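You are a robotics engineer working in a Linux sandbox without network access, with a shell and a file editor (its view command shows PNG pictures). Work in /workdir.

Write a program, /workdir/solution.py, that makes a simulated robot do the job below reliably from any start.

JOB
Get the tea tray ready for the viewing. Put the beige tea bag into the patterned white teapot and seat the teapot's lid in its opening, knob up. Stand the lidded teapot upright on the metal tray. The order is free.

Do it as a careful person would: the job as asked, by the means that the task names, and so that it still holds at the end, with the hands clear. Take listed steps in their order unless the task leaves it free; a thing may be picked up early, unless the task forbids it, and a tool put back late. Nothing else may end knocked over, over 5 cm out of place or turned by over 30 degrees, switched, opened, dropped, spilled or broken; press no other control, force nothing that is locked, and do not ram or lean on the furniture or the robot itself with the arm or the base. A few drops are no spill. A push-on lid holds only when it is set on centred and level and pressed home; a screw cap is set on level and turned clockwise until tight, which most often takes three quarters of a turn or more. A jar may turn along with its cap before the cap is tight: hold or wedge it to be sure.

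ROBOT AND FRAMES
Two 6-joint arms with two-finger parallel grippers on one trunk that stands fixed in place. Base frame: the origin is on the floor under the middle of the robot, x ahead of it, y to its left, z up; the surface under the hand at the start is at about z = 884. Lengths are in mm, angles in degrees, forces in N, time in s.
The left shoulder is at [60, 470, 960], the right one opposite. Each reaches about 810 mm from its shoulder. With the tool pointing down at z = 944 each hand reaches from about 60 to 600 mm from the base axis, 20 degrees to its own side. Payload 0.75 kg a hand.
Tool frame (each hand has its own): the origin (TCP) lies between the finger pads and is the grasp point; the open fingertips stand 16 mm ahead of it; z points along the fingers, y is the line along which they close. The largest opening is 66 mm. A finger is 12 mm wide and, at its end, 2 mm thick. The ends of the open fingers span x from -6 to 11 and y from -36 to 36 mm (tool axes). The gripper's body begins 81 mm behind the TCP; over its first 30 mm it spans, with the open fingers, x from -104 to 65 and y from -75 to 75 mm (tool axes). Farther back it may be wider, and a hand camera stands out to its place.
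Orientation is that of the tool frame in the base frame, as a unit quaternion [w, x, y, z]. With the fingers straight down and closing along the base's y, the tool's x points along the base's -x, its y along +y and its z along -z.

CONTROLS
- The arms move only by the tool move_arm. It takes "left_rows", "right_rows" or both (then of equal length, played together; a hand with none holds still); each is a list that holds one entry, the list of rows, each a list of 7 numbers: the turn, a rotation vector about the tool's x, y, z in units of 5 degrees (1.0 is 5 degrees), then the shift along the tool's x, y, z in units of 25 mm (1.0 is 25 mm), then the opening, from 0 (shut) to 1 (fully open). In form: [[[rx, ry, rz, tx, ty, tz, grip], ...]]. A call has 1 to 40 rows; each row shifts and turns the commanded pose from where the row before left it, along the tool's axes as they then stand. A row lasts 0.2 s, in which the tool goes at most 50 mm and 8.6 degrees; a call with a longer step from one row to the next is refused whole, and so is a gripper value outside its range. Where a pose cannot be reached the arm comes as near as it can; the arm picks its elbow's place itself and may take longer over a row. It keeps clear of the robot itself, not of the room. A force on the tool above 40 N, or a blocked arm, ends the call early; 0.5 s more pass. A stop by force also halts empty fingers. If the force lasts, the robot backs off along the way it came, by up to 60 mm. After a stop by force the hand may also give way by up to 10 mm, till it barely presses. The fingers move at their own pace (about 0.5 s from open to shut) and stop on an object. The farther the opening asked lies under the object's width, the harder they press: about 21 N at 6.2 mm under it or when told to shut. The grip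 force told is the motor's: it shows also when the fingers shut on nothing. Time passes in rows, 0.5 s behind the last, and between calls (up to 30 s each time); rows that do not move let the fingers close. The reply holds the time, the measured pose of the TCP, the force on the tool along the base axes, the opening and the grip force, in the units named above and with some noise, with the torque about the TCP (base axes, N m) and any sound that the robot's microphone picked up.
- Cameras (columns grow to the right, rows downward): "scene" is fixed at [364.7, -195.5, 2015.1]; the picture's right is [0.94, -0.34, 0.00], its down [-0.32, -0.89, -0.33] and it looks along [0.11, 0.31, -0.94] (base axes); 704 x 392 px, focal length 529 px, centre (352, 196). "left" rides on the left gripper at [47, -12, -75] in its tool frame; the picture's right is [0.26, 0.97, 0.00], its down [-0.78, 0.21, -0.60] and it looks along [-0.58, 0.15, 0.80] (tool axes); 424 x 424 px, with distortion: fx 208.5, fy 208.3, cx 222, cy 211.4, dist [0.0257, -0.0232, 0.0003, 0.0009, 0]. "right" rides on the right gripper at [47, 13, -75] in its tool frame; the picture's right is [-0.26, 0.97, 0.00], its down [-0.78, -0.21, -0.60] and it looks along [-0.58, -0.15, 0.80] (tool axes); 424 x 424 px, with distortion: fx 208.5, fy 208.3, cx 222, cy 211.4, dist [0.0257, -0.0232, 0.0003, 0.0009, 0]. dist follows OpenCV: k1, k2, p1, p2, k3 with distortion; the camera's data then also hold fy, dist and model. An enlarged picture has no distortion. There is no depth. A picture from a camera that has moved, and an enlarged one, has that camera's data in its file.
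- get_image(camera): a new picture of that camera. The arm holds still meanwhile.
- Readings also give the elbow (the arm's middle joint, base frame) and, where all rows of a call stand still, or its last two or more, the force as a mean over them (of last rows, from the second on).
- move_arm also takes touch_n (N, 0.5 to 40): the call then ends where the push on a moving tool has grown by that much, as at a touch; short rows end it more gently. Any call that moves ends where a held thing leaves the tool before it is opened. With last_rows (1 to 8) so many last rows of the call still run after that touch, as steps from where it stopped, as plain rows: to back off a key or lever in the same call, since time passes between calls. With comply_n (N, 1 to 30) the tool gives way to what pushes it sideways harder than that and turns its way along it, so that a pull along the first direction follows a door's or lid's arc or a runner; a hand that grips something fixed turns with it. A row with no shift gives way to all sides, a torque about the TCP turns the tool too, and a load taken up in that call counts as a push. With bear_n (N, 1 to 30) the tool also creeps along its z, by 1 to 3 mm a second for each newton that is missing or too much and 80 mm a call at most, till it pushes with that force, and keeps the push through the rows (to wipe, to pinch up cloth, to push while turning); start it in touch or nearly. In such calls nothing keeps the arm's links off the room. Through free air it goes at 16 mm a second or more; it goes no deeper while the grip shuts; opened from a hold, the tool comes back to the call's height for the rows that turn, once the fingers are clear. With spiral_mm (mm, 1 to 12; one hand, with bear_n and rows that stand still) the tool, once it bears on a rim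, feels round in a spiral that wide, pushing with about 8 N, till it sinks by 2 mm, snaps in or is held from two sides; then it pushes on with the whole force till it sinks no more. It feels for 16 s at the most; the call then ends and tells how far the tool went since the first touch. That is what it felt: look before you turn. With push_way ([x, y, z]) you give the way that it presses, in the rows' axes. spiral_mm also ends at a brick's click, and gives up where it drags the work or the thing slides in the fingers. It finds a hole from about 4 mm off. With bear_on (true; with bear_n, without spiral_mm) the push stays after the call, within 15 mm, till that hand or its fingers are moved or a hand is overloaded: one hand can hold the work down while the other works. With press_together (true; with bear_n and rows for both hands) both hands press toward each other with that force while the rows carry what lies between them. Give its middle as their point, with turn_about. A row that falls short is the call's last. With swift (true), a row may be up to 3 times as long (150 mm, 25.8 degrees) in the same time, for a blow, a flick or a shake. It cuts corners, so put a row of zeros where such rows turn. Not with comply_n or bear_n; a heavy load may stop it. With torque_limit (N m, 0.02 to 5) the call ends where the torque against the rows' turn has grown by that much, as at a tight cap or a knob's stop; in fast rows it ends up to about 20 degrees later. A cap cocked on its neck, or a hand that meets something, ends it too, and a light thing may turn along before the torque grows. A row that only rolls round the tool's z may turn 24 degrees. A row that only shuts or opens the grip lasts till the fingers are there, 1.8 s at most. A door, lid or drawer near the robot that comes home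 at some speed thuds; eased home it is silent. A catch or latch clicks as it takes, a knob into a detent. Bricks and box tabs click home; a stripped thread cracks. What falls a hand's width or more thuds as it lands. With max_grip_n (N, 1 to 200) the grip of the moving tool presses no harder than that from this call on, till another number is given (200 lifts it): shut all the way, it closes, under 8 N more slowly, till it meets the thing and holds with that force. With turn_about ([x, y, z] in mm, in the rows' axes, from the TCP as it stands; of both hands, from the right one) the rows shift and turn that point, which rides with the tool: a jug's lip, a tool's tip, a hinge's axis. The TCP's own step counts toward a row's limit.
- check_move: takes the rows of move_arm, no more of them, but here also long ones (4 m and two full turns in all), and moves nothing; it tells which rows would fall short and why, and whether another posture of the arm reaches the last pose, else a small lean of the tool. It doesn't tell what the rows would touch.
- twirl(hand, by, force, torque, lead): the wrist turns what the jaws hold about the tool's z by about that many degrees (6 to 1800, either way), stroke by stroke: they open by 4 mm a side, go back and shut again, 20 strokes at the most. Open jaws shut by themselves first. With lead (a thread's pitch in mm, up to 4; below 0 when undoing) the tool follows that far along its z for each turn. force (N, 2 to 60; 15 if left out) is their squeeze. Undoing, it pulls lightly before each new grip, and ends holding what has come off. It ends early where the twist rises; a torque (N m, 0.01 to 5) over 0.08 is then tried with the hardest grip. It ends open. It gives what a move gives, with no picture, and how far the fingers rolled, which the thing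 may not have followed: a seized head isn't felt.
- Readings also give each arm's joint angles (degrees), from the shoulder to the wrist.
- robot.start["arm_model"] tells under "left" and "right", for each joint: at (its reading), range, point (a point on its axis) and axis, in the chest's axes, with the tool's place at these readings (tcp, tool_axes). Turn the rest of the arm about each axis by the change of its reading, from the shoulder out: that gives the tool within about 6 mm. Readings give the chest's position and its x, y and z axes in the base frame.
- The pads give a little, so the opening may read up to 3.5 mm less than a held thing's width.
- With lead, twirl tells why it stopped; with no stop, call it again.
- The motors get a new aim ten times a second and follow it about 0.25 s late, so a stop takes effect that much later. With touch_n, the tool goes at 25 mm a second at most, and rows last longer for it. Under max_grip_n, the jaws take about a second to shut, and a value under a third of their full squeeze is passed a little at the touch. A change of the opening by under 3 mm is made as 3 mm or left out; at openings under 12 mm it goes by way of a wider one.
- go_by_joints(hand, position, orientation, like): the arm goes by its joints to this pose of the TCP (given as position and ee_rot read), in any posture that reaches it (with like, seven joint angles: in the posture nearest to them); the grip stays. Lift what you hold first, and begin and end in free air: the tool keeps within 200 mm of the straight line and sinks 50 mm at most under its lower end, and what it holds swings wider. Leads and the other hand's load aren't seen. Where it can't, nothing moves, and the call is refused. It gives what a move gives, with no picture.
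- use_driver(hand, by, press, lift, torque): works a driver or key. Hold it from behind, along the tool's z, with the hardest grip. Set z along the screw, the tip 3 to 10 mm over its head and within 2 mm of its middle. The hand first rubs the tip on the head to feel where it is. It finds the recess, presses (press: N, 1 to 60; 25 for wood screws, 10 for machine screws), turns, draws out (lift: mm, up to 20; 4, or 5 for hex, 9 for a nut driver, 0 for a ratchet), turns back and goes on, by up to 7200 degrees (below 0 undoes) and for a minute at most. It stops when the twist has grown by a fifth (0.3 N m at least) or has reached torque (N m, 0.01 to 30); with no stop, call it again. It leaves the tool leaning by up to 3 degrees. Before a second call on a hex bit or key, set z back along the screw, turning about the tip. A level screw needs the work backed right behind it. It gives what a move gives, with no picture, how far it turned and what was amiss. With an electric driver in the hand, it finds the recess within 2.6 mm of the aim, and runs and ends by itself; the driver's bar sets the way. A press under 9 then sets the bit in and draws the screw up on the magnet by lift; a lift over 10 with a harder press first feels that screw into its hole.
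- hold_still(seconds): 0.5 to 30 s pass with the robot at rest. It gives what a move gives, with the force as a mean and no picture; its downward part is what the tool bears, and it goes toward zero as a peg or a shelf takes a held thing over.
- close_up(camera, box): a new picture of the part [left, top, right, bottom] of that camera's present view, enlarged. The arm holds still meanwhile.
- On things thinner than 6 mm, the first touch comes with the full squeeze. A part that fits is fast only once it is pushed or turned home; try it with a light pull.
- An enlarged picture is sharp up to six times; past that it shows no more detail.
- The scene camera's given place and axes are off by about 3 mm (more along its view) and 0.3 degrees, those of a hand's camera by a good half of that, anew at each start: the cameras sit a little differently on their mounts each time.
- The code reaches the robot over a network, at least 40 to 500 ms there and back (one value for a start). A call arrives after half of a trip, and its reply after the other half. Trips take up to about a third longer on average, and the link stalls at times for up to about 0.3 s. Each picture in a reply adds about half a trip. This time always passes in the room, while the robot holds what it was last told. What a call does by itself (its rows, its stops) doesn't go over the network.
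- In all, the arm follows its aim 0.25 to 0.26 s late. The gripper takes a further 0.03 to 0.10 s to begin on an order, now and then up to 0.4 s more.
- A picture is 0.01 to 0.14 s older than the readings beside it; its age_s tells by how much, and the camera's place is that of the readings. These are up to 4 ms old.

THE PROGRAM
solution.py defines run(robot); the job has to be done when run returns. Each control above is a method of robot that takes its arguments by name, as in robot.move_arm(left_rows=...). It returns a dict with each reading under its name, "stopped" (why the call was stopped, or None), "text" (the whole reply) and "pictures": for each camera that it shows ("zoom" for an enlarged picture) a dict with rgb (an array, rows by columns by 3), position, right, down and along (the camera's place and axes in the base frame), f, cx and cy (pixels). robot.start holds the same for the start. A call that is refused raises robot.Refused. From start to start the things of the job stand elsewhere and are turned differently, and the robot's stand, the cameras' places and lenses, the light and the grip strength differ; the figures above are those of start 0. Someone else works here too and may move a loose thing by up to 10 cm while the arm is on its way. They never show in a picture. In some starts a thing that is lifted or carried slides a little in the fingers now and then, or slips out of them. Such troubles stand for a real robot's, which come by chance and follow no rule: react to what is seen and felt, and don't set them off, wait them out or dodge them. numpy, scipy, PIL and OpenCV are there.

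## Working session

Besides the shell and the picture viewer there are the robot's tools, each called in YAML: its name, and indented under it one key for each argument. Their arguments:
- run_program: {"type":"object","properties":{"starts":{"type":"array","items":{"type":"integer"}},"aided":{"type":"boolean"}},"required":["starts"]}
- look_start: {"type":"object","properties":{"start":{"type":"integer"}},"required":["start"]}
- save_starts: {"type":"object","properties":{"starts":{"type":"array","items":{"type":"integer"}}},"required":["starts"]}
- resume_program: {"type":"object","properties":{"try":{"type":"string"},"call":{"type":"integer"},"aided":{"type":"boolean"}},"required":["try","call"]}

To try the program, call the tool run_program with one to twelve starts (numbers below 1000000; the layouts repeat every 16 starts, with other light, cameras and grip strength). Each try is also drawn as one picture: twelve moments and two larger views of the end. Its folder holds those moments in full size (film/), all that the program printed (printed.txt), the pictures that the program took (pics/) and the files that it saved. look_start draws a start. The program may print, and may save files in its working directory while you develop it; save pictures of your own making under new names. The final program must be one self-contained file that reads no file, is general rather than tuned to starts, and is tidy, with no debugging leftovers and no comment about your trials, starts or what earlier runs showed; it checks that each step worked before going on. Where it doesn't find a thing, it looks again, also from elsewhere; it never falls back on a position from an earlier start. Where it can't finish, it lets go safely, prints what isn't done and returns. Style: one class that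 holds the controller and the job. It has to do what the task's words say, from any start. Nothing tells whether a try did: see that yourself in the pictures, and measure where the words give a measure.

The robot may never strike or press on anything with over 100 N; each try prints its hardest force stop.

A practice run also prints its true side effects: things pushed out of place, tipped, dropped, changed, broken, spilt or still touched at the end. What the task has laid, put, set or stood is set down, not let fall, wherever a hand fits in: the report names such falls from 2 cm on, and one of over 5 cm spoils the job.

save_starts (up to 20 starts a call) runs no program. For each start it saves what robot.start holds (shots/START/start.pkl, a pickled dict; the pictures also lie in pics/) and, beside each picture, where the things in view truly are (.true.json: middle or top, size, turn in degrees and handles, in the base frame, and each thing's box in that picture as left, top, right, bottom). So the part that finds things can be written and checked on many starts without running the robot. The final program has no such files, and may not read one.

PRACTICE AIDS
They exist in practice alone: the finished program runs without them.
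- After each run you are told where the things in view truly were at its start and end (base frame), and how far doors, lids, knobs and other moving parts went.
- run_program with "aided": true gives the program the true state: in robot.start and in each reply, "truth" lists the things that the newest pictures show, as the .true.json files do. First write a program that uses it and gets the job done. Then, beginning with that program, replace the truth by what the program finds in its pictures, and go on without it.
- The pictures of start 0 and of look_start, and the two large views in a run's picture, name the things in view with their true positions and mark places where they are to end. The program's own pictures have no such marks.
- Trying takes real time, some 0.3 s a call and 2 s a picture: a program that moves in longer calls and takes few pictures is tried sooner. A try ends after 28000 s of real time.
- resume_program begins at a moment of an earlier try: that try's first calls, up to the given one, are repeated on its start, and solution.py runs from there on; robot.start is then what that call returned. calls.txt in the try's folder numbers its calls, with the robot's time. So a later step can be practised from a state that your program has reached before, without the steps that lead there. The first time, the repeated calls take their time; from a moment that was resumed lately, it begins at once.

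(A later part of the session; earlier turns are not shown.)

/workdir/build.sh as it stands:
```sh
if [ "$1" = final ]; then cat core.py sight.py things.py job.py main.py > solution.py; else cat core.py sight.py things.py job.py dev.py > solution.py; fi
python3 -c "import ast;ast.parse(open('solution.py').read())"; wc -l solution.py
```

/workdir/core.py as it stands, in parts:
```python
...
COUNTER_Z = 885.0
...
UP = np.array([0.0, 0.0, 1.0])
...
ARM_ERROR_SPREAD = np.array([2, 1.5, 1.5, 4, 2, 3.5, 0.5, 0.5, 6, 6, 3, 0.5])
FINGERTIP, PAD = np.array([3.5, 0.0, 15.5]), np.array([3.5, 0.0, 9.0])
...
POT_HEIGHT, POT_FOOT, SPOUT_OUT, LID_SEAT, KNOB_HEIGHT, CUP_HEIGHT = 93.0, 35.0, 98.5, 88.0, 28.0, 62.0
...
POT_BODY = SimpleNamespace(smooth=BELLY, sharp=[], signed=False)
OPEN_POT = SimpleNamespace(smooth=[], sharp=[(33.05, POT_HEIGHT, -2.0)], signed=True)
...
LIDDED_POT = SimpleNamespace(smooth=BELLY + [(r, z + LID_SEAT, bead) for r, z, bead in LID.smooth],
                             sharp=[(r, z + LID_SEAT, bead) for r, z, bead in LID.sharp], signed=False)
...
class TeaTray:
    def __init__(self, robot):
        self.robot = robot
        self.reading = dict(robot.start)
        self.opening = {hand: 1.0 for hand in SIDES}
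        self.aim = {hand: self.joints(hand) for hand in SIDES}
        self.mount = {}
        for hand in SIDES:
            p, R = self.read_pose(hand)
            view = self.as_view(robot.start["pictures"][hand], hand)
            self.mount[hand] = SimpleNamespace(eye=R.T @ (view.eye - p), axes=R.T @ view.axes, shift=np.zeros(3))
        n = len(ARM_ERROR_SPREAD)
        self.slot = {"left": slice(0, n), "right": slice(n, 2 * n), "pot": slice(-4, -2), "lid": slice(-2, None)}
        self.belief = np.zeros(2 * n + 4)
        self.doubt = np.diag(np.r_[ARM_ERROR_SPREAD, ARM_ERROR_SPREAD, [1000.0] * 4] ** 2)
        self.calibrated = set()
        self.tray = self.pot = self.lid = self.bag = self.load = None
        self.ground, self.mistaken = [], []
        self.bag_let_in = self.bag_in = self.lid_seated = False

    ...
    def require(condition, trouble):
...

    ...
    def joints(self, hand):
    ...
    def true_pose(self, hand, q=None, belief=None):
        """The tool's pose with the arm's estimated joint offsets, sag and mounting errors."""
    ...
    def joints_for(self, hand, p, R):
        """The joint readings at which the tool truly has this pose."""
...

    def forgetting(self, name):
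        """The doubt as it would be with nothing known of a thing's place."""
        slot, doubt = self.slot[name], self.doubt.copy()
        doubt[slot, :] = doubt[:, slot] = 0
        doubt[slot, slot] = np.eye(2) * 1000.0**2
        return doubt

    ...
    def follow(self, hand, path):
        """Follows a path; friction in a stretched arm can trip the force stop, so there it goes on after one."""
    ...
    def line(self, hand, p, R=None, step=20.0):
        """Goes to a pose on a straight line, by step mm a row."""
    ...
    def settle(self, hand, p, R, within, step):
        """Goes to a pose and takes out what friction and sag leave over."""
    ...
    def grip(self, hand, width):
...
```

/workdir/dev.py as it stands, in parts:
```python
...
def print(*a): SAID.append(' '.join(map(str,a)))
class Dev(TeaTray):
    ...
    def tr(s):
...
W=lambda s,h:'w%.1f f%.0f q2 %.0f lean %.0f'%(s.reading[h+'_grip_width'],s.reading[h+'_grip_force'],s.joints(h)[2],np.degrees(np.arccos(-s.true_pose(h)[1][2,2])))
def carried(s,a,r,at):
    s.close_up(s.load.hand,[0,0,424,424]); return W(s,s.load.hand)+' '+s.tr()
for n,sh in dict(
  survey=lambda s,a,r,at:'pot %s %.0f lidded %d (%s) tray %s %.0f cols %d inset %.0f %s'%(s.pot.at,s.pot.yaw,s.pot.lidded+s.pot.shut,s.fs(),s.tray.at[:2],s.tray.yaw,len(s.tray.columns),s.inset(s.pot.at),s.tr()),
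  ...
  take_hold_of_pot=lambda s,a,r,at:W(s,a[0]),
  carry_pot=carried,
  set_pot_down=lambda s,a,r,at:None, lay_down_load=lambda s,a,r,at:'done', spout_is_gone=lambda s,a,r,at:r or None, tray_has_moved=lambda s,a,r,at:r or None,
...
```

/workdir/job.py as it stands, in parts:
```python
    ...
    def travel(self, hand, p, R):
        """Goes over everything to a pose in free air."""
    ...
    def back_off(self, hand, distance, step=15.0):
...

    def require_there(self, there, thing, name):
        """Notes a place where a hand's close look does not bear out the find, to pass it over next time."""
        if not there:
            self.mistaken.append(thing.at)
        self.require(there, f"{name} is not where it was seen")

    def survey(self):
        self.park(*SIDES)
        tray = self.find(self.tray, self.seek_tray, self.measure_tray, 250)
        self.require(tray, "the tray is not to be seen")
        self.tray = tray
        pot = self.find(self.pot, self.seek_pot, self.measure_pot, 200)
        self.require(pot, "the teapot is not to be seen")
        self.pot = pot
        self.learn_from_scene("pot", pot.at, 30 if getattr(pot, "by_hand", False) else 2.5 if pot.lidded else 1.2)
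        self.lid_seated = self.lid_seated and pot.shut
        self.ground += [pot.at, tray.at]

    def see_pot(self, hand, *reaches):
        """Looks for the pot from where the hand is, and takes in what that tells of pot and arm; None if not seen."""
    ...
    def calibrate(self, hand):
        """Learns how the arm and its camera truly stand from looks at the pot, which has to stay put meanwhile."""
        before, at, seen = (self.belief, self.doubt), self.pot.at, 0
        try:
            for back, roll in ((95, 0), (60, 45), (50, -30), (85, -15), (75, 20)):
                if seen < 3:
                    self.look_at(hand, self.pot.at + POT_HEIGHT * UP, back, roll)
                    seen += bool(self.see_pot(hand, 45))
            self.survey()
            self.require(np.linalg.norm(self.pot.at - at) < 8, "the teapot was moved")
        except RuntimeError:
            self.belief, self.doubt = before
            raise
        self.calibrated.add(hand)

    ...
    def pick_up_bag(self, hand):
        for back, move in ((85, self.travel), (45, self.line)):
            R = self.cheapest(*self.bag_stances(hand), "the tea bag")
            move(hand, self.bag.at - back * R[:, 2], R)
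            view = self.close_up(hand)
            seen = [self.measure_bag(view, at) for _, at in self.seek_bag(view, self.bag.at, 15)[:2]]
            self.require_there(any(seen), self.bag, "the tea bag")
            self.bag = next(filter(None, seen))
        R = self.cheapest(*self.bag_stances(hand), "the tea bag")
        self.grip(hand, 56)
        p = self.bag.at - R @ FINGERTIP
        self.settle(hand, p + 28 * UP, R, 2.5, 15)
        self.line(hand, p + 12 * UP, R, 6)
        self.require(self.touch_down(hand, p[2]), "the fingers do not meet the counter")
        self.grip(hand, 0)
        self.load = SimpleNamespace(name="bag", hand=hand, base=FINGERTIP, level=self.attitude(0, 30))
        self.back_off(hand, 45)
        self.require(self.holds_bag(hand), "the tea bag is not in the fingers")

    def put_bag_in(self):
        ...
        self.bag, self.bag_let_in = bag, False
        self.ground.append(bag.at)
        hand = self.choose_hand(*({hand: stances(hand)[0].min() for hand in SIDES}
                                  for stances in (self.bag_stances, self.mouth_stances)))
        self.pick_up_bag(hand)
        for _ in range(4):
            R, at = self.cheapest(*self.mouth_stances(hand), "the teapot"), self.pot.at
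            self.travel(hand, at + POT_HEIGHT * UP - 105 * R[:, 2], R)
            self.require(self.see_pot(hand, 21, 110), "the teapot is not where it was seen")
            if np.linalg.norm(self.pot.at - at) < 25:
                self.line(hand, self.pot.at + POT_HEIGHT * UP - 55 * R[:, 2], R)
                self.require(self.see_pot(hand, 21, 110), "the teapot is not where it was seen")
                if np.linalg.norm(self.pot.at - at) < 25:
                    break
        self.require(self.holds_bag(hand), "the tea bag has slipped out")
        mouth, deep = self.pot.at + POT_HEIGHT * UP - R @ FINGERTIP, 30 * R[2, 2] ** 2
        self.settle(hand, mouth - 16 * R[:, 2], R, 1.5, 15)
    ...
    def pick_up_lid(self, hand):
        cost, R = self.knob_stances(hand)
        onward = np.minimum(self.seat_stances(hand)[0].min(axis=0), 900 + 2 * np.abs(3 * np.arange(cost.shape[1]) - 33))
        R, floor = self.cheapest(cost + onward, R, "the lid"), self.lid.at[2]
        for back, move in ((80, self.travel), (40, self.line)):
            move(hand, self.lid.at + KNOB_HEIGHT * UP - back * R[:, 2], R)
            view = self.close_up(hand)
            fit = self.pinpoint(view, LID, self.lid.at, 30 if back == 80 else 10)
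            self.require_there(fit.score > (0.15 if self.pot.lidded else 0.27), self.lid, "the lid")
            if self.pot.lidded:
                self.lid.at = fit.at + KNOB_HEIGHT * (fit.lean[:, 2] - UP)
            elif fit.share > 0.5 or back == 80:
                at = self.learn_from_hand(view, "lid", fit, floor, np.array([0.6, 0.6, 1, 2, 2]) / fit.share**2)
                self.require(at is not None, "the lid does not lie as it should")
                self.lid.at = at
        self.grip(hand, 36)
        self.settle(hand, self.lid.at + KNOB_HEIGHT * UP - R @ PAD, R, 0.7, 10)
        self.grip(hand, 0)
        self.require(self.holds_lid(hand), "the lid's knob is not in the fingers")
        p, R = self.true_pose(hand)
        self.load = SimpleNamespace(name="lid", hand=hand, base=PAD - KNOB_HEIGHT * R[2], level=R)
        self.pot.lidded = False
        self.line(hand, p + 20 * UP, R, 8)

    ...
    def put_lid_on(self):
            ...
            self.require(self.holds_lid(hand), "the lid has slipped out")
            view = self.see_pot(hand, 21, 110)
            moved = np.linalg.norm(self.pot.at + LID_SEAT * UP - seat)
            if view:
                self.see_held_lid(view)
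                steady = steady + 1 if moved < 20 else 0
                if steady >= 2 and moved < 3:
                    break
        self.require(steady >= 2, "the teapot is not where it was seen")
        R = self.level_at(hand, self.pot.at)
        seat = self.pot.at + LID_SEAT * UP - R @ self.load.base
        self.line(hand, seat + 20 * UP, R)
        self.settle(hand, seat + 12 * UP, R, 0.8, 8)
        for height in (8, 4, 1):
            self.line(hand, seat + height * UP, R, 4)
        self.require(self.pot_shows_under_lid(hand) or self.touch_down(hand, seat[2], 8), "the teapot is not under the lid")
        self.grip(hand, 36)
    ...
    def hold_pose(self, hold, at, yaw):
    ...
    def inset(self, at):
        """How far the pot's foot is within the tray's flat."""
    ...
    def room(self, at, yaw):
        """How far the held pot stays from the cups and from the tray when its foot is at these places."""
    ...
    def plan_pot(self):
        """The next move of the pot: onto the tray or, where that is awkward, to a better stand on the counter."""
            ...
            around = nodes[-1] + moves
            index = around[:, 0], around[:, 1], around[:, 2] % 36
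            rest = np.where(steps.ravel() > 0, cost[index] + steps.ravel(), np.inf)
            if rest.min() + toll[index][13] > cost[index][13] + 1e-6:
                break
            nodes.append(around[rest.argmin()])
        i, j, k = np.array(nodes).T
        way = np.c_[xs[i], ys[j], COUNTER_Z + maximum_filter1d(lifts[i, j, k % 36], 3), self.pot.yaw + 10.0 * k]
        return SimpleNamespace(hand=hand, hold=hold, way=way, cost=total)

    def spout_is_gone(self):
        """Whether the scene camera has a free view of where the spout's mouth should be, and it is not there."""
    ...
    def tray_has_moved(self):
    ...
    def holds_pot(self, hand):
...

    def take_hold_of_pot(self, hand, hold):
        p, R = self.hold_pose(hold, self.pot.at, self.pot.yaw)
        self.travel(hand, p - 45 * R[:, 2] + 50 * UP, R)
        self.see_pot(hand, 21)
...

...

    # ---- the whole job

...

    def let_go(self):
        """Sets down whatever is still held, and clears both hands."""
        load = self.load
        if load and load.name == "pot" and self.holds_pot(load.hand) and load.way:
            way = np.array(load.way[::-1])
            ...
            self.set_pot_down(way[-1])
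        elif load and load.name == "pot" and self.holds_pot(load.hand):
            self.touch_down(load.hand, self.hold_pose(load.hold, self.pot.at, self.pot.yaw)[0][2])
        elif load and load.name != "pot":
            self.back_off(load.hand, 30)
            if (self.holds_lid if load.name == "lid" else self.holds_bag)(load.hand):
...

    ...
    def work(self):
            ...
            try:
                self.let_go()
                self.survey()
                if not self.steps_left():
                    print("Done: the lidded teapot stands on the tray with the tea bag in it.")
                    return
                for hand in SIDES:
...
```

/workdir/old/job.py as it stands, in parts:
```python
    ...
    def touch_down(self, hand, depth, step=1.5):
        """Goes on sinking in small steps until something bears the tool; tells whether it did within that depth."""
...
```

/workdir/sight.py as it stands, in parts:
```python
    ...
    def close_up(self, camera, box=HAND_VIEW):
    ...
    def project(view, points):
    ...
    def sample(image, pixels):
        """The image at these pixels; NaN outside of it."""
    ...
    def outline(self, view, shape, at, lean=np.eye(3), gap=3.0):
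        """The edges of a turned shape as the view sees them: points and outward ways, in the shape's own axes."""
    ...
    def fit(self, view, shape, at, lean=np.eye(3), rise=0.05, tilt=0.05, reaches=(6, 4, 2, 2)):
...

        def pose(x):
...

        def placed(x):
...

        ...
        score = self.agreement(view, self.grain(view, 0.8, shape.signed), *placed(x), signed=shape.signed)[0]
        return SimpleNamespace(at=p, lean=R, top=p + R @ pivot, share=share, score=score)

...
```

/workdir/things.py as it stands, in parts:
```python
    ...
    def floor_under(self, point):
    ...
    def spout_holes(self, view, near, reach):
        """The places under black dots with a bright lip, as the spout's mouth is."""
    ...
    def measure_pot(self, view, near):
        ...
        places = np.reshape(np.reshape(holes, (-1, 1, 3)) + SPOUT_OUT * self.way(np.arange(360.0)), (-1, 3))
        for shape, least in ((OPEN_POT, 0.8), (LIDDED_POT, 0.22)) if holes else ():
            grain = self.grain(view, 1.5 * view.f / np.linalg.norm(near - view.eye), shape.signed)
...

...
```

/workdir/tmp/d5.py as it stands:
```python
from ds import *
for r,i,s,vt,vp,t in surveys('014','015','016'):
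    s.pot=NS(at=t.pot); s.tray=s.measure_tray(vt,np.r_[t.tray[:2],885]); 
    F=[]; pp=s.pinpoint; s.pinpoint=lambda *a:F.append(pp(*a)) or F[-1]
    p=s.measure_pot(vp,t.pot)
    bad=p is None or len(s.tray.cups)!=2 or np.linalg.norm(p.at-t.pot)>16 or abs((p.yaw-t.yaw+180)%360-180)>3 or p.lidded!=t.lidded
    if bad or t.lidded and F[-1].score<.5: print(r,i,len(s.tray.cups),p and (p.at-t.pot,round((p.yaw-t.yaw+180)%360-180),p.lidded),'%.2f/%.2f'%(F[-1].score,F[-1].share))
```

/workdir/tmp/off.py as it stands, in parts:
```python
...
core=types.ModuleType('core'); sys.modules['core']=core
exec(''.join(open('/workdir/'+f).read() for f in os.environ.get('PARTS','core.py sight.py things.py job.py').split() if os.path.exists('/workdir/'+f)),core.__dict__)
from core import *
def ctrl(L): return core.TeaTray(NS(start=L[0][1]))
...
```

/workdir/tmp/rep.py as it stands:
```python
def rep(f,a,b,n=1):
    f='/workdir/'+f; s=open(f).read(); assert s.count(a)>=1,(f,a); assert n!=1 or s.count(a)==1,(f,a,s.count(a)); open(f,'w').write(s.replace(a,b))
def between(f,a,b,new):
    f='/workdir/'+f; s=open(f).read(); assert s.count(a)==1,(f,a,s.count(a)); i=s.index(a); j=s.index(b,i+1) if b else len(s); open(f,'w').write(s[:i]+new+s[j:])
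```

View /workdir/tmp/v.png

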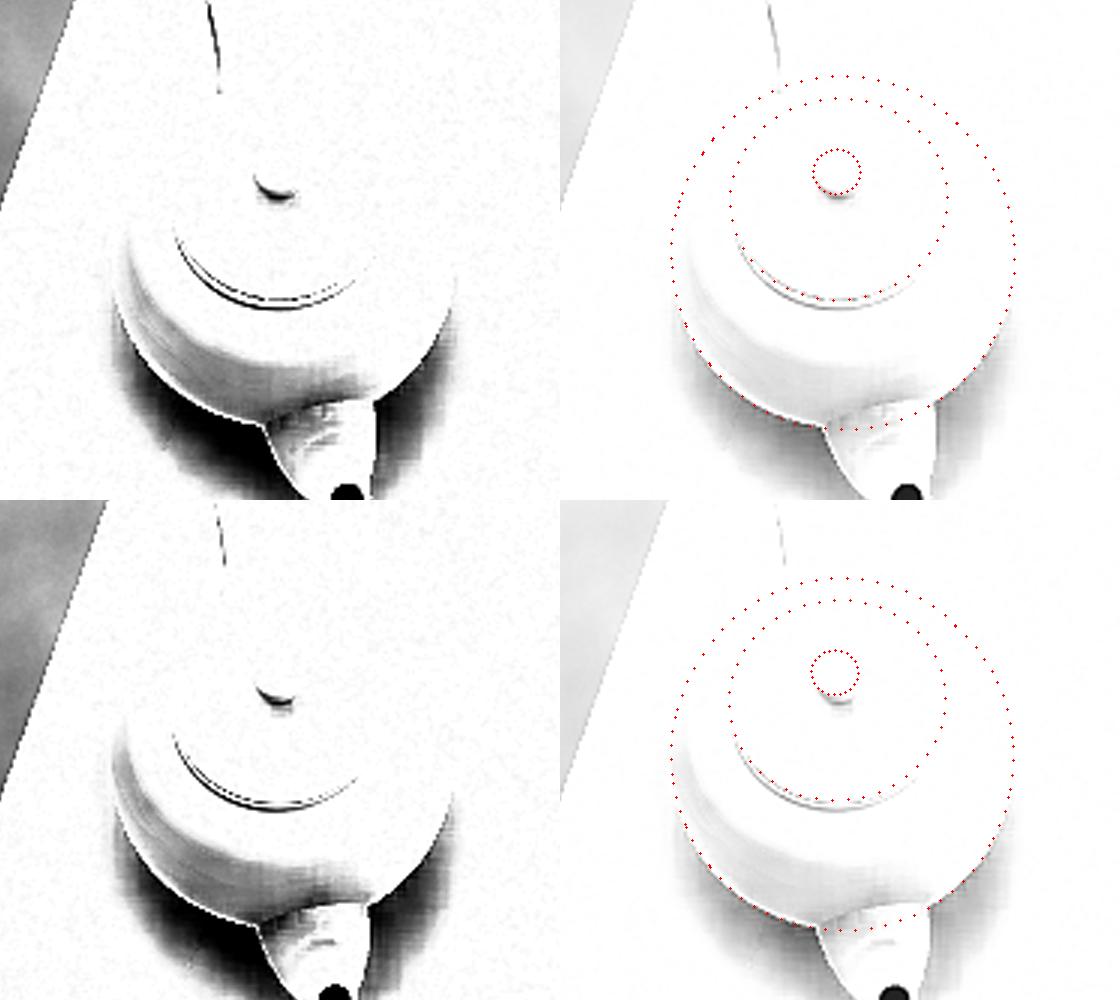

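```bash
cd /workdir/tmp && cat > ed2.py <<'EOF'
from rep import *
rep('sight.py','''        return SimpleNamespace(at=p, lean=R, top=p + R @ pivot, share=share, score=score)''','''        glare = np.mean(self.sample(cv2.erode(view.grey, np.ones((5, 5))), self.project(view, placed(x)[0])) > 245)
        return SimpleNamespace(at=p, lean=R, top=p + R @ pivot, share=share, score=score / max(1 - glare, 0.6))''')
rep('things.py','''        for shape, least in ((OPEN_POT, 0.8), (LIDDED_POT, 0.22)) if holes else ():''','''        for shape, least in ((OPEN_POT, 0.8), (LIDDED_POT, 0.22))[:1 + self.bag_in] if holes else ():''')
between('job.py','    def take_hold_of_pot','    # ---- the whole job','''    def fine_grain(self, view):
        view.grey = view.grey - cv2.GaussianBlur(view.grey, (0, 0), 1.5)
        return self.grain(view, 1.0, faint=0.35)

    def pot_pattern(self, hand):
        """The edges that the hand's camera sees on the pot beyond the fingertips."""
        view = self.close_up(hand)
        belly = self.project(view, self.pot.at + self.outline(view, POT_BODY, self.pot.at)[0])
        mask = cv2.fillConvexPoly(np.zeros(view.grey.shape, np.uint8), cv2.convexHull(np.int32(belly)), 1)
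        mask[int(self.project(view, view.pose[0] + view.pose[1] @ FINGERTIP)[1]) + 10:] = 0
        grain = self.fine_grain(view)
        return (grain * (mask & (np.linalg.norm(grain, axis=2) > 0.45))[..., None])[15:-15, 15:-15]

    def pot_hangs_level(self):
        """Whether the held pot looks as it did when it was taken, or else has its spout where that belongs."""
        pattern, node = self.load.pattern, self.load.way[self.load.reached]
        grain = self.fine_grain(self.close_up(self.load.hand))
        self.match = cv2.matchTemplate(grain, pattern, cv2.TM_CCORR).max() / (np.sum(pattern**2) + 1e-6)
        if self.match > 0.55:
            return True
        spot = node[:3] - SPOUT_OUT * self.way(node[3])
        return bool(self.spout_holes(self.view("scene", spot, 100), spot, 7))

    def take_hold_of_pot(self, hand, hold, way):
        p, R = self.hold_pose(hold, self.pot.at, self.pot.yaw)
        self.travel(hand, p - 45 * R[:, 2] + 50 * UP, R)
        self.see_pot(hand, 21)
        p, R = self.hold_pose(hold, self.pot.at, self.pot.yaw)
        self.require(not self.spout_is_gone(), "the teapot was moved")
        self.line(hand, p - 45 * R[:, 2], R)
        self.grip(hand, 44)
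        self.require(not self.spout_is_gone(), "the teapot was moved")
        self.settle(hand, p + 9 * self.way(self.pot.yaw + hold.side), R, 1.5, 10)
        self.line(hand, p, R, 4)
        width = self.grip(hand, 0)
        self.require(self.holds_pot(hand) and (width < 10.5 or not hold.braced), "the handle is not deep in the fingers")
        way[0, :2] = self.pot.at[:2]
        way = gaussian_filter1d(np.pad(np.repeat(way, 2, axis=0), [(2, 3), (0, 0)], "edge"), 1.6, axis=0, mode="nearest")
        self.load = SimpleNamespace(name="pot", hand=hand, hold=hold, way=way, reached=0, pattern=self.pot_pattern(hand))

    def carry_pot(self, stop):
        """Takes the held pot forth or back along its way of (x, y, z, heading), to the node of that number."""
        load = self.load
        nodes = load.way[np.linspace(load.reached, stop, abs(stop - load.reached) + 1).round().astype(int)]
        self.follow(load.hand, [self.joints_for(load.hand, *self.hold_pose(load.hold, n[:3], n[3])) for n in nodes[1:]])
        load.reached = stop

    def set_pot_down(self):
        hand, hold, node = self.load.hand, self.load.hold, self.load.way[self.load.reached]
        self.pot.at, self.pot.yaw = np.r_[node[:2], self.floor_under(node)], node[3]
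        if hold.braced:
            p, R = self.hold_pose(hold, self.pot.at, self.pot.yaw)
            self.settle(hand, *self.hold_pose(hold, node[:3], node[3]), 3, 8)
            self.line(hand, p + 14 * UP, R, 5)
            self.require(self.touch_down(hand, p[2]), "nothing bears the teapot")
        self.grip(hand, 36)
        self.load = None
        self.back_off(hand, 60, 12)
        self.grip(hand, 66)

    def move_pot(self):
        plan = self.plan_pot()
        if plan.hand not in self.calibrated:
            self.calibrate(plan.hand)
        self.take_hold_of_pot(plan.hand, plan.hold, plan.way)
        way = self.load.way
        if plan.hold.braced:
            self.settle(plan.hand, *self.hold_pose(plan.hold, way[0, :3], way[0, 3]), 3, 8)
        for stop in np.linspace(0, len(way) - 1, math.ceil(len(way) / 6) + 1)[1:]:
            self.carry_pot(round(stop))
            self.require(self.holds_pot(plan.hand), "the teapot has slipped out")
            self.require(not plan.hold.braced or self.pot_hangs_level(), "the teapot slides in the fingers")
        if self.tray_has_moved():
            self.carry_pot(0)
        self.set_pot_down()

''')
between('job.py','''        if load and load.name == "pot" and self.holds_pot(load.hand) and load.way:''','''        elif load and load.name != "pot":''','''        if load and load.name == "pot" and self.holds_pot(load.hand):
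            self.carry_pot(self.nearest_stand())
            self.set_pot_down()
''')
rep('job.py','''    def let_go(self):''','''    def nearest_stand(self):
        """The number of the nearest node on the held pot's way at which it can stand clear of the cups and the rim."""
        at, yaw = np.c_[self.load.way[:, :2], np.full(len(self.load.way), COUNTER_Z)], self.load.way[:, 3]
        cups, rim = self.room(at, yaw)
        free = np.flatnonzero((cups > 3) & ((rim > 10) | (self.inset(at) > 6)))
        return min([0, *free], key=lambda number: abs(number - self.load.reached + 0.6))

    def let_go(self):''')
rep('job.py','''        return SimpleNamespace(hand=hand, hold=hold, way=way, cost=total)''','''        return SimpleNamespace(hand=hand, hold=hold, way=way, cost=total)''')
EOF
python3 ed2.py; grep -n "BRACED\|PINCHES" ../*.py | grep -v "solution\|exp"; sed -i 's/for r,i,s,vt,vp,t in surveys/for r,i,s,vt,vp,t in surveys/; s/s.pot=NS(at=t.pot);/s.pot=NS(at=t.pot); s.bag_in=True; vt.free=vp.free=np.ones(vt.grey.shape,np.float32);/' d5.py; sed -i "s/surveys('014','015','016')/surveys('014','015','016','018','020','021')/" d5.py; time python3 d5.py
```

```text
016_start14 144 2 (array([-9.265,  4.203,  0.   ]), 1, True) 0.45/0.20
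016_start9 199 2 (array([7.137, 0.941, 0.   ]), -1, True) 0.42/0.38
018_start13 140 2 (array([-4.01 ,  2.704,  0.   ]), 0, True) 0.36/0.50
018_start13 185 2 (array([-3.868,  3.068,  0.   ]), 1, True) 0.36/0.43
018_start13 226 2 (array([-3.995,  2.556,  0.   ]), 0, True) 0.35/0.49
018_start13 266 2 (array([-4.014,  3.344,  0.   ]), 0, True) 0.35/0.43
018_start8 214 2 (array([ 2.51, -8.55,  0.  ]), 1, True) 0.48/0.31
020_start13 162 2 (array([-4.058,  2.643,  0.   ]), 0, True) 0.37/0.52
020_start13 189 2 (array([-4.272,  2.547,  0.   ]), 1, True) 0.33/0.50
020_start13 244 2 (array([-4.3  ,  3.854,  0.   ]), -1, True) 0.49/0.51
020_start14 131 2 (array([-8.465,  5.154,  0.   ]), 1, True) 0.45/0.26
020_start9 188 2 (array([7.444, 1.149, 0.   ]), -1, True) 0.47/0.48
021_start12 327 2 (array([-0.365,  0.377,  0.   ]), -1, True) 0.50/0.50
021_start14 132 2 (array([-8.462,  5.149,  0.   ]), 0, True) 0.37/0.19
021_start14 179 2 (array([-9.047,  5.817,  0.   ]), 1, True) 0.40/0.22
021_start14 453 2 (array([-8.881,  5.378,  0.   ]), 0, True) 0.41/0.26
021_start14 502 2 (array([-9.244,  4.901,  0.   ]), 1, True) 0.39/0.26
real	1m14.601s
user	1m11.739s
sys	0m2.917s
```

```bash
cd /workdir/tmp && cat > ed3.py <<'EOF'
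from rep import *
rep('job.py','math.ceil(len(way) / 6) + 1)[1:]:','math.ceil(len(way) / 6) + 1):')
rep('job.py','''            self.survey()
            self.require(np.linalg.norm(self.pot.at - at) < 8, "the teapot was moved")''','''            self.survey()
            self.require(np.linalg.norm(self.pot.at - at) < 8, "the teapot was moved")
            self.require(seen, f"the {hand} hand does not see the teapot")''')
rep('core.py','''        self.belief = np.zeros(2 * n + 4)
        self.doubt = np.diag(np.r_[ARM_ERROR_SPREAD, ARM_ERROR_SPREAD, [1000.0] * 4] ** 2)
        self.calibrated = set()
''','''        self.forget_arms()
''')
rep('core.py','''    def forgetting(self, name):''','''    def forget_arms(self):
        self.belief = np.zeros(2 * len(ARM_ERROR_SPREAD) + 4)
        self.doubt = np.diag(np.r_[ARM_ERROR_SPREAD, ARM_ERROR_SPREAD, [1000.0] * 4] ** 2)
        self.calibrated, self.misses = set(), 0

    def forgetting(self, name):''')
between('job.py','    def require_there','    def survey','''    def require_there(self, there, name, place=None):
        """Counts a hand's close look that does not bear out a find, and notes the place to pass it over next time."""
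        if not there:
            self.misses += 1
            self.mistaken += [] if place is None else [place]
        self.require(there, f"{name} is not where it was seen")

''')
rep('job.py','self.require_there(any(seen), self.bag, "the tea bag")','self.require_there(any(seen), "the tea bag", self.bag.at)')
rep('job.py','else 0.27), self.lid, "the lid")','else 0.27), "the lid", self.lid.at)')
rep('job.py','self.require(self.see_pot(hand, 21, 110), "the teapot is not where it was seen")','self.require_there(self.see_pot(hand, 21, 110), "the teapot")',2)
rep('job.py','self.require(steady >= 2, "the teapot is not where it was seen")','self.require_there(steady >= 2, "the teapot")')
rep('job.py','''                self.let_go()
                self.survey()
''','''                self.let_go()
                if self.misses >= 4:
                    self.forget_arms()
                self.survey()
''')
rep('dev.py','''def carried(s,a,r,at):
    s.close_up(s.load.hand,[0,0,424,424]); return W(s,s.load.hand)+' '+s.tr()
''','''def hung(s,a,r,at):
    t=s.T.get('teapot',{}).get('tilt',0)
    return None if r and s.match>.55 and t<6 else '%s match %.2f node %d/%d t%d '%(r,s.match,s.load.reached,len(s.load.way),t)+W(s,s.load.hand)
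''')
rep('dev.py','carry_pot=carried,',"pot_hangs_level=hung, nearest_stand=lambda s,a,r,at:'%d from %d'%(r,s.load.reached),")
EOF
python3 ed3.py; cd ..; sh build.sh; grep -n "BRACED" solution.py
```

```text
1406 solution.py
```

run_program:
  starts: [2,12,13,7,14,0]
  aided: true

```text
start 2: the program ran to its end; ended at 371 s after 246 calls; force stops 72, the hardest at 40 N; side effects: teapot is still touched; picture: runs/022_start2/film.png
truly, at the start (base frame, mm): tea bag middle [450.0, -170.0, 890.0]; teapot middle [434.0, 64.0, 932.0], turned 72.0 degrees; teapot lid middle [419.0, 431.0, 901.0], turned -39.0 degrees; tea tray top [689.0, 216.0, 889.0], turned -92.0 degrees; teacup middle [603.0, 177.0, 920.0], turned -92.0 degrees; teacup middle [613.0, 352.0, 920.0], turned -92.0 degrees
truly, at the end (base frame, mm): tea bag middle [753.0, 192.0, 920.0]; teapot middle [765.0, 176.0, 952.0], turned 141.0 degrees; teapot lid middle [766.0, 174.0, 1007.0], turned -10.0 degrees; tea tray top [690.0, 216.0, 889.0], turned -92.0 degrees; tea tray middle [690.0, 216.0, 893.0], turned -92.0 degrees; teacup middle [608.0, 187.0, 920.0], turned -90.0 degrees; teacup middle [614.0, 351.0, 920.0], turned -92.0 degrees; top island drawer middle [536.0, 300.0, 743.0], slid to 0.0 (shut 0.0, open 424.0); side plate middle [1100.0, 85.0, 903.0], turned 90.0 degrees; dinner plate middle [1100.0, 85.0, 899.0], turned 90.0 degrees; round place mat middle [1100.0, 85.0, 886.0], turned 90.0 degrees
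truly, parts that move: top island drawer slides from 0 (shut) to 424 (open) mm: 0 at the start, 0 to 0 on the way, 0 at the end; dishwasher door turns from 0 (shut) to 88 (open) degrees: -0 at the start, -0 to -0 on the way, -0 at the end
Not done 14 troubles

start 12: the program ran to its end; ended at 379 s after 279 calls; force stops 0; side effects: none; picture: runs/022_start12/film.png
truly, at the start (base frame, mm): tea bag middle [400.0, -70.0, 890.0]; teapot middle [346.0, 139.0, 932.0], turned -146.0 degrees; teapot lid middle [341.0, 441.0, 901.0], turned -13.0 degrees; tea tray top [648.0, 58.0, 889.0], turned -109.0 degrees; teacup middle [614.0, 210.0, 920.0], turned -108.0 degrees; teacup middle [555.0, 45.0, 920.0], turned -109.0 degrees
truly, at the end (base frame, mm): tea bag middle [653.0, -60.0, 903.0]; teapot middle [651.0, -39.0, 936.0], turned -147.0 degrees; teapot lid middle [650.0, -42.0, 992.0], turned -57.0 degrees; tea tray top [648.0, 58.0, 889.0], turned -109.0 degrees
truly, parts that move: top island drawer slides from 0 (shut) to 424 (open) mm: 0 at the start, 0 to 0 on the way, 0 at the end; dishwasher door turns from 0 (shut) to 88 (open) degrees: -0 at the start, -0 to -0 on the way, -0 at the end; middle island drawer slides from 0 (shut) to 424 (open) mm: 0 at the start, 0 to 0 on the way, 0 at the end; tap lever turns from 0 (shut) to 50 (open) degrees: 0 at the start, 0 to 0 on the way, 0 at the end
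Done: th 0 troubles

start 13: the program ran to its end; ended at 460 s after 281 calls; force stops 0; side effects: none; picture: runs/022_start13/film.png
truly, at the start (base frame, mm): tea bag middle [400.0, -20.0, 890.0]; teapot middle [430.0, 121.0, 932.0], turned 6.0 degrees; teapot lid middle [421.0, 416.0, 901.0], turned -78.0 degrees; tea tray top [713.0, 108.0, 889.0], turned 97.0 degrees
truly, at the end (base frame, mm): tea bag middle [689.0, 175.0, 902.0]; teapot middle [678.0, 183.0, 936.0], turned 122.0 degrees; teapot lid middle [677.0, 184.0, 992.0], turned 10.0 degrees; tea tray top [713.0, 108.0, 889.0], turned 97.0 degrees
truly, parts that move: top island drawer slides from 0 (shut) to 424 (open) mm: 0 at the start, 0 to 0 on the way, 0 at the end; dishwasher door turns from 0 (shut) to 88 (open) degrees: -0 at the start, -0 to -0 on the way, -0 at the end
Done: th 2 troubles

start 7: the program ran to its end; ended at 930 s after 1011 calls; force stops 0; side effects: none; picture: runs/022_start7/film.png
truly, at the start (base frame, mm): tea bag middle [400.0, -220.0, 890.0]; teapot middle [318.0, -43.0, 932.0], turned 77.0 degrees; teapot lid middle [356.0, 352.0, 901.0], turned -24.0 degrees; tea tray top [664.0, -76.0, 889.0], turned -71.0 degrees; teacup middle [544.0, 23.0, 920.0], turned -71.0 degrees; teacup middle [598.0, -144.0, 920.0], turned -72.0 degrees
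truly, at the end (base frame, mm): tea bag middle [680.0, 43.0, 903.0]; teapot middle [680.0, 29.0, 936.0], turned 118.0 degrees; teapot lid middle [678.0, 31.0, 992.0], turned -23.0 degrees; tea tray top [664.0, -76.0, 889.0], turned -71.0 degrees
truly, parts that move: top island drawer slides from 0 (shut) to 424 (open) mm: 0 at the start, 0 to 0 on the way, 0 at the end; dishwasher door turns from 0 (shut) to 88 (open) degrees: -0 at the start, -0 to -0 on the way, -0 at the end; middle island drawer slides from 0 (shut) to 424 (open) mm: 0 at the start, 0 to 0 on the way, 0 at the end; dishwasher program dial turns from 0 (shut) to 240 (open) degrees: 0 at the start, 0 to 0 on the way, 0 at the end
Not done 13 troubles

start 14: the program ran to its end; ended at 311 s after 191 calls; force stops 0; side effects: none; picture: runs/022_start14/film.png
truly, at the start (base frame, mm): tea bag middle [400.0, -20.0, 890.0]; teapot middle [351.0, 148.0, 932.0], turned 117.0 degrees; teapot lid middle [342.0, 452.0, 901.0], turned 125.0 degrees; tea tray top [653.0, 140.0, 889.0], turned 119.0 degrees
truly, at the end (base frame, mm): tea bag middle [573.0, 198.0, 903.0]; teapot middle [584.0, 191.0, 936.0], turned 120.0 degrees; teapot lid middle [584.0, 194.0, 992.0], turned 82.0 degrees; tea tray top [653.0, 140.0, 889.0], turned 119.0 degrees
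truly, parts that move: top island drawer slides from 0 (shut) to 424 (open) mm: 0 at the start, 0 to 0 on the way, 0 at the end; dishwasher door turns from 0 (shut) to 88 (open) degrees: -0 at the start, -0 to -0 on the way, -0 at the end; middle island drawer slides from 0 (shut) to 424 (open) mm: 0 at the start, 0 to 0 on the way, 0 at the end
Done: th 0 troubles

start 0: the program ran to its end; ended at 271 s after 201 calls; force stops 0; side effects: none; picture: runs/022_start0/film.png
truly, at the start (base frame, mm): tea bag middle [450.0, -20.0, 890.0]; teapot middle [440.0, 143.0, 932.0], turned 51.0 degrees; teapot lid middle [464.0, 381.0, 901.0], turned -86.0 degrees; tea tray top [707.0, 120.0, 889.0], turned 90.0 degrees
truly, at the end (base frame, mm): tea bag middle [671.0, 160.0, 902.0]; teapot middle [671.0, 177.0, 936.0], turned 120.0 degrees; teapot lid middle [669.0, 179.0, 992.0], turned -43.0 degrees; tea tray top [707.0, 120.0, 889.0], turned 90.0 degrees
truly, parts that move: top island drawer slides from 0 (shut) to 424 (open) mm: 0 at the start, 0 to 0 on the way, 0 at the end; dishwasher door turns from 0 (shut) to 88 (open) degrees: -0 at the start, -0 to -0 on the way, -0 at the end; middle island drawer slides from 0 (shut) to 424 (open) mm: 0 at the start, 0 to 0 on the way, 0 at the end
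Done: th 0 troubles
```

```bash
cd /workdir/tmp && python3 sm.py 022 > o.txt; awk '/== 022_start2/,/== 022_start7/' o.txt | grep -v STOP | head -30; grep -c STOP o.txt; grep STOP o.txt | head -8; awk '/== 022_start7/,/== 022_start12/' o.txt | cut -c1-130 | head -70; awk '/== 022_start12/,0' o.txt | cut -c1-150
```

```text
== 022_start2
#80 bag_shows_inside False T bag [443 80 900] pot [434 64 932] 72.0 t0 lid [419 431 901] t0
#91 find seek_bag None 
#112 see_held_lid [-2.5 0 -2.4]
#114 see_held_lid [-2.4 0 -2.5]
#140 plan_pot left 0 56 1781 [431 65 931 73] -> [746 320 931 123] n38 46
#143 see_pot l True 0.63/0.54 t1 d[ 2.7 -2.6 0.8]
#181 !! the left arm was stopped: stopped in row 4 (left hand): the force on the tool passed its limit at 40 N (the readings are from after the stop); the commanded pose 
#181 nearest_stand 76 from 51
#186 !! the left arm was stopped: stopped in row 4 (left hand): the force on the tool passed its limit at 40 N (the readings are from after the stop); the commanded pose 
#186 nearest_stand 76 from 51
#191 !! the left arm was stopped: stopped in row 4 (left hand): the force on the tool passed its limit at 40 N (the readings are from after the stop); the commanded pose 
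#191 nearest_stand 76 from 51
#196 !! the left arm was stopped: stopped in row 5 (left hand): the force on the tool passed its limit at 40 N (the readings are from after the stop); the commanded pose 
#196 nearest_stand 76 from 51
#201 !! the left arm was stopped: stopped in row 4 (left hand): the force on the tool passed its limit at 40 N (the readings are from after the stop); the commanded pose 
#201 nearest_stand 76 from 51
#206 !! the left arm was stopped: stopped in row 5 (left hand): the force on the tool passed its limit at 40 N (the readings are from after the stop); the commanded pose 
#206 nearest_stand 76 from 51
#211 !! the left arm was stopped: stopped in row 4 (left hand): the force on the tool passed its limit at 40 N (the readings are from after the stop); the commanded pose 
#211 nearest_stand 76 from 51
#216 !! the left arm was stopped: stopped in row 5 (left hand): the force on the tool passed its limit at 40 N (the readings are from after the stop); the commanded pose 
#216 nearest_stand 76 from 51
#221 !! the left arm was stopped: stopped in row 5 (left hand): the force on the tool passed its limit at 40 N (the readings are from after the stop); the commanded pose 
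#221 nearest_stand 76 from 51
#226 !! the left arm was stopped: stopped in row 5 (left hand): the force on the tool passed its limit at 40 N (the readings are from after the stop); the commanded pose 
#226 nearest_stand 76 from 51
#231 !! the left arm was stopped: stopped in row 5 (left hand): the force on the tool passed its limit at 40 N (the readings are from after the stop); the commanded pose 
#231 nearest_stand 76 from 51
#236 !! the left arm was stopped: stopped in row 5 (left hand): the force on the tool passed its limit at 40 N (the readings are from after the stop); the commanded pose 
72
#173 STOP row 5 (left hand): the force on the tool passed its limit at 40 q2 [53, 90]
#174 STOP row 1 (left hand): the force on the tool passed its limit at 40 q2 [53, 90]
#177 STOP row 2 (left hand): the force on the tool passed its limit at 40 q2 [54, 90]
#178 STOP row 4 (left hand): the force on the tool passed its limit at 40 q2 [55, 90]
#179 STOP row 4 (left hand): the force on the tool passed its limit at 40 q2 [56, 90]
#180 STOP row 5 (left hand): the force on the tool passed its limit at 40 q2 [56, 90]
#181 STOP row 4 (left hand): the force on the tool passed its limit at 40 q2 [56, 90]
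#182 STOP row 4 (left hand): the force on the tool passed its limit at 40 q2 [56, 90]
== 022_start7
#110 pot_shows_under_lid False w14.6 f33 q2 67 lean 27
#132 plan_pot left 0 56 929 [317 -42 931 77] -> [662 33 931 127] n32 46
#166 pot_hangs_level False match 0.53 node 45/69 t4 w7.1 f33 q2 102 lean 56
#166 !! the teapot slides in the fingers
#166 nearest_stand 44 from 45
#193 plan_pot left 0 56 804 [568 158 931 129] -> [673 38 931 119] n13 46
#196 see_pot l True 0.60/0.58 t2 d[ 4 -0.1 -0.8]
#245 measure_pot NONE 0.60/0.58 t2
#247 measure_pot NONE 0.60/0.58 t2
#248 measure_pot NONE 0.60/0.58 t2
#249 measure_pot NONE 0.60/0.58 t2
#250 measure_pot NONE 0.60/0.58 t2
#252 measure_pot NONE 0.60/0.58 t2
#253 measure_pot NONE 0.60/0.58 t2
#254 measure_pot NONE 0.60/0.58 t2
#255 measure_pot NONE 0.60/0.58 t2
#257 measure_pot NONE 0.60/0.58 t2
#258 measure_pot NONE 0.60/0.58 t2
#259 measure_pot NONE 0.60/0.58 t2
#260 measure_pot NONE 0.60/0.58 t2
#262 measure_pot NONE 0.60/0.58 t2
#263 measure_pot NONE 0.60/0.58 t2
#264 measure_pot NONE 0.60/0.58 t2
#265 measure_pot NONE 0.60/0.58 t2
#267 measure_pot NONE 0.60/0.58 t2
#268 measure_pot NONE 0.60/0.58 t2
#269 measure_pot NONE 0.60/0.58 t2
#270 measure_pot NONE 0.60/0.58 t2
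#272 measure_pot NONE 0.60/0.58 t2
#273 measure_pot NONE 0.60/0.58 t2
#274 measure_pot NONE 0.60/0.58 t2
#275 measure_pot NONE 0.60/0.58 t2
#278 measure_pot NONE 0.60/0.58 t2
#279 measure_pot NONE 0.60/0.58 t2
#280 measure_pot NONE 0.60/0.58 t2
#281 measure_pot NONE 0.60/0.58 t2
#284 measure_pot NONE 0.60/0.58 t2
#285 measure_pot NONE 0.60/0.58 t2
#286 measure_pot NONE 0.60/0.58 t2
#287 measure_pot NONE 0.60/0.58 t2
#290 measure_pot NONE 0.60/0.58 t2
#291 measure_pot NONE 0.60/0.58 t2
#292 measure_pot NONE 0.60/0.58 t2
#293 measure_pot NONE 0.60/0.58 t2
#297 measure_pot NONE 0.60/0.58 t2
#298 measure_pot NONE 0.60/0.58 t2
#299 measure_pot NONE 0.60/0.58 t2
#300 measure_pot NONE 0.60/0.58 t2
#303 measure_pot NONE 0.60/0.58 t2
#304 measure_pot NONE 0.60/0.58 t2
#305 measure_pot NONE 0.60/0.58 t2
#306 measure_pot NONE 0.60/0.58 t2
#306 find seek_pot None 
#306 !! the teapot is not to be seen
#309 measure_pot NONE 0.60/0.58 t2
#311 measure_pot NONE 0.60/0.58 t2
#312 measure_pot NONE 0.60/0.58 t2
#313 measure_pot NONE 0.60/0.58 t2
#314 measure_pot NONE 0.60/0.58 t2
#316 measure_pot NONE 0.60/0.58 t2
#317 measure_pot NONE 0.60/0.58 t2
#318 measure_pot NONE 0.60/0.58 t2
#319 measure_pot NONE 0.60/0.58 t2
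#321 measure_pot NONE 0.60/0.58 t2
#322 measure_pot NONE 0.60/0.58 t2
#323 measure_pot NONE 0.60/0.58 t2
#324 measure_pot NONE 0.60/0.58 t2
#326 measure_pot NONE 0.60/0.58 t2
#327 measure_pot NONE 0.60/0.58 t2
== 022_start12
#138 pick_up_lid left w14.4 f26 q2 74 lean 0 0.58/0.52 t5 [343.1 136.3 975.1]
#214 plan_pot right 0 40 509 [ 344 136 931 -146] -> [ 644 -44 931 -146] n29 46
#217 see_pot r True 0.49/0.61 t3 d[2.6 1.9 0.4]
#279 survey pot [647.2 -41.1 889 ] -146 lidded 2 (0.58/0.54 t1) tray [646 57] 72 cols 5 inset 37 T bag [653 -60 903] pot [651 -39 936] -147.0 t0 lid [
== 022_start13
#83 measure_lid 0.37/0.32 t0
#84 measure_lid 0.12/0.21 t0
#85 measure_lid 0.12/0.28 t0
#86 measure_lid 0.12/0.27 t0
#88 measure_lid 0.40/0.33 t0
#93 !! the lid is not where it was seen
#101 measure_lid 0.04/0.24 t0
#103 measure_lid 0.40/0.32 t0
#145 plan_pot left 180 35 2192 [430 125 885 6] -> [445 200 885 56] n6 0
#148 see_pot l True 0.61/0.64 t3 d[ 3.1 -0.2 0.6]
#158 take_hold_of_pot w19.2 f33 q2 98 lean 35
#172 plan_pot left 0 40 276 [440 195 931 56] -> [665 195 931 116] n16 46
#175 see_pot l True 0.37/0.55 t2 d[-1.4 -3.4 0.6]
#187 pot_hangs_level True match 0.47 node 0/37 t0 w6.0 f33 q2 68 lean 40
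#190 pot_hangs_level True match 0.49 node 5/37 t1 w6.0 f33 q2 65 lean 40
#193 pot_hangs_level True match 0.50 node 10/37 t1 w6.0 f32 q2 67 lean 40
#196 pot_hangs_level False match 0.19 node 15/37 t26 w8.4 f33 q2 63 lean 41
#196 !! the teapot slides in the fingers
#196 nearest_stand 11 from 15
#221 touch True sunk 20.8 n 17 over -8.3 fz 8 q2 73
#231 plan_pot left 0 40 218 [500 177 931 71] -> [665 192 931 121] n12 46
#234 see_pot l True 0.58/0.57 t1 d[-1.6 -4.6 0.3]
#281 survey pot [671.6 188.1 889 ] 122 lidded 2 (0.48/0.49 t1) tray [708 110] 96 cols 4 inset 43 T bag [689 175 902] pot [678 183 936] 122.0 t0 lid [6
== 022_start14
#57 touch True sunk 5.6 n 13 over 7.3 fz 11 q2 61
#84 measure_lid 0.15/0.12 t0
#85 measure_lid 0.34/0.21 t0
#86 measure_lid 0.14/0.12 t0
#87 measure_lid 0.29/0.18 t0
#106 see_pot l True 0.77/0.77 t1 d[-0.2 -0.2 -2.6]
#134 plan_pot left 0 40 244 [341 156 931 119] -> [566 201 931 119] n16 46
#153 pot_hangs_level True match 0.55 node 5/37 t1 w6.8 f33 q2 127 lean 40
#191 survey pot [573.2 197.7 889 ] 120 lidded 2 (0.61/0.31 t0) tray [644 145] 119 cols 4 inset 34 T bag [573 198 903] pot [584 191 936] 120.0 t0 lid [
```

```bash
cd /workdir/tmp && cat > f1.py <<'EOF'
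from off import *
r,a,b=sys.argv[1],int(sys.argv[2]),int(sys.argv[3]); h=sys.argv[4] if len(sys.argv)>4 else 'left'
L=pickle.load(open(f'/workdir/runs/{r}/log.pkl','rb')); s=ctrl(L)
for i in range(a,b):
    k,o=L[i]
    if k!='move': continue
    s.reading.update(o); s.belief=o['belief']; p,R=s.true_pose(h); T=o['T']
    print(i,o['tag'][-14:],'tip',(p+R@FINGERTIP).round(),'q',s.joints(h).round(),'F',np.round(o[h+'_force']),'M',np.round(o[h+'_ft_torque'],1),len(o['args'].get(h+'_rows',[[]])[0]),'STOP' if o['stopped'] else '',T.get('teapot',{}).get('centre'))
EOF
python3 f1.py 022_start2 152 186; python3 -c "
import pickle
L=pickle.load(open('/workdir/runs/022_start2/log.pkl','rb'))
for i in (173,174,177): print(L[i][1]['stopped'])"; python3 v.py 022_start7 245,193,022_start2:175,022_start13:83,88,022_start14:84,85,022_start13:92 400
```

```text
152 ke_hold_of_pot tip [452. 116. 928.] q [  23.   33.   83.   59.   72. -110.] F [-14.   7.  -0.] M [ 0.  -0.   0.1] 3  [432.0, 58.0, 933.0]
154  tip [449. 114. 965.] q [  24.   30.   79.   57.   76. -103.] F [  2.  -0. -14.] M [ 0.1 -0.3  0.3] 8  [429.0, 55.0, 968.0]
155  tip [448. 114. 971.] q [  24.   29.   80.   57.   75. -103.] F [21. -9. -6.] M [ 0.4  0.1 -0.3] 2  [428.0, 56.0, 975.0]
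157  tip [457.  95. 972.] q [ 27.  23.  90.  62.  56. -98.] F [19. -8. -7.] M [ 0.4  0.1 -0.4] 6  [455.0, 32.0, 977.0]
159  tip [475.  57. 976.] q [ 35.  20.  94.  65.  31. -83.] F [-11.   9.  -4.] M [ 0.1  0.3 -0.3] 5  [495.0, -3.0, 981.0]
161  tip [519.  54. 975.] q [ 33.  26.  85.  60.  33. -78.] F [-17.   9.  -4.] M [ 0.2 -0.1  0.4] 6  [540.0, -6.0, 981.0]
163  tip [562.  55. 974.] q [ 31.  33.  72.  53.  38. -72.] F [-19.  10.  -5.] M [ 0.1 -0.1  0.3] 6  [585.0, -5.0, 978.0]
165  tip [599.  50. 971.] q [ 32.  37.  66.  43.  31. -55.] F [-20.  10.  -4.] M [0.1 0.1 0.1] 6  [632.0, -5.0, 976.0]
167  tip [630.  46. 971.] q [ 34.  41.  58.  23.  27. -30.] F [-21.  15.  -3.] M [ 0.3  0.5 -0.1] 5  [672.0, -2.0, 976.0]
169  tip [669.  79. 974.] q [ 32.  44.  54.  10.  26. -14.] F [-25.  13.  -7.] M [ 0.  -0.2  0.1] 6  [718.0, 38.0, 980.0]
171  tip [695. 116. 972.] q [30. 44. 52. -4. 26.  3.] F [-26.  16.  -6.] M [-0.1 -0.1 -0. ] 6  [751.0, 84.0, 979.0]
173  tip [713. 155. 955.] q [26. 45. 53.  3. 26. -6.] F [-6.  5. -3.] M [-0.1 -0.1  0. ] 5 STOP [770.0, 123.0, 959.0]
174  tip [709. 153. 948.] q [26. 46. 53.  5. 27. -8.] F [-14.   7.  -5.] M [-0.1 -0.1  0. ] 1 STOP [765.0, 120.0, 951.0]
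175  tip [712. 155. 951.] q [26. 45. 53.  4. 26. -7.] F [ 18.  -9. -13.] M [ 0.4  0.7 -0.1] 2  [767.0, 122.0, 955.0]
177  tip [712. 159. 947.] q [25. 45. 54.  6. 26. -9.] F [-24.  11.  -6.] M [-0.1 -0.1  0. ] 6 STOP [767.0, 126.0, 951.0]
178  tip [710. 160. 941.] q [ 25.  45.  55.   8.  26. -12.] F [-12.   7.  -4.] M [-0.1 -0.2  0.1] 7 STOP [766.0, 127.0, 944.0]
179  tip [709. 165. 936.] q [ 24.  45.  56.  12.  26. -17.] F [-16.   7.  -1.] M [ 0.1  0.5 -0.1] 7 STOP [763.0, 130.0, 938.0]
180  tip [712. 176. 936.] q [ 22.  45.  56.  20.  28. -26.] F [-14.   5.  -0.] M [ 0.1  0.4 -0. ] 6 STOP [764.0, 138.0, 938.0]
181  tip [713. 179. 938.] q [ 21.  45.  56.  25.  29. -33.] F [1. 0. 1.] M [ 0.3  0.7 -0.2] 5 STOP [764.0, 139.0, 941.0]
182  tip [711. 167. 937.] q [ 24.  45.  56.  12.  25. -16.] F [-8.  4. -4.] M [-0.  -0.1  0.1] 26 STOP [766.0, 132.0, 941.0]
183  tip [710. 171. 936.] q [ 23.  45.  56.  14.  26. -20.] F [-2.  3. -2.] M [ 0.2  0.6 -0.1] 26 STOP [765.0, 135.0, 938.0]
184  tip [711. 177. 936.] q [ 22.  45.  56.  20.  28. -27.] F [-1.  2.  0.] M [-0.   0.3 -0.1] 25 STOP [764.0, 139.0, 938.0]
185  tip [712. 179. 936.] q [ 21.  45.  56.  22.  28. -30.] F [-4.  3. -2.] M [ 0.2  0.6 -0.1] 24 STOP [763.0, 140.0, 938.0]
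stopped in row 5 (left hand): the force on the tool passed its limit at 40 N (the readings are from after the stop); the commanded pose is now the measured one
stopped in row 1 (left hand): the force on the tool passed its limit at 40 N (the readings are from after the stop); the commanded pose is now the measured one
stopped in row 2 (left hand): the force on the tool passed its limit at 40 N (the readings are from after the stop); the commanded pose is now the measured one
```

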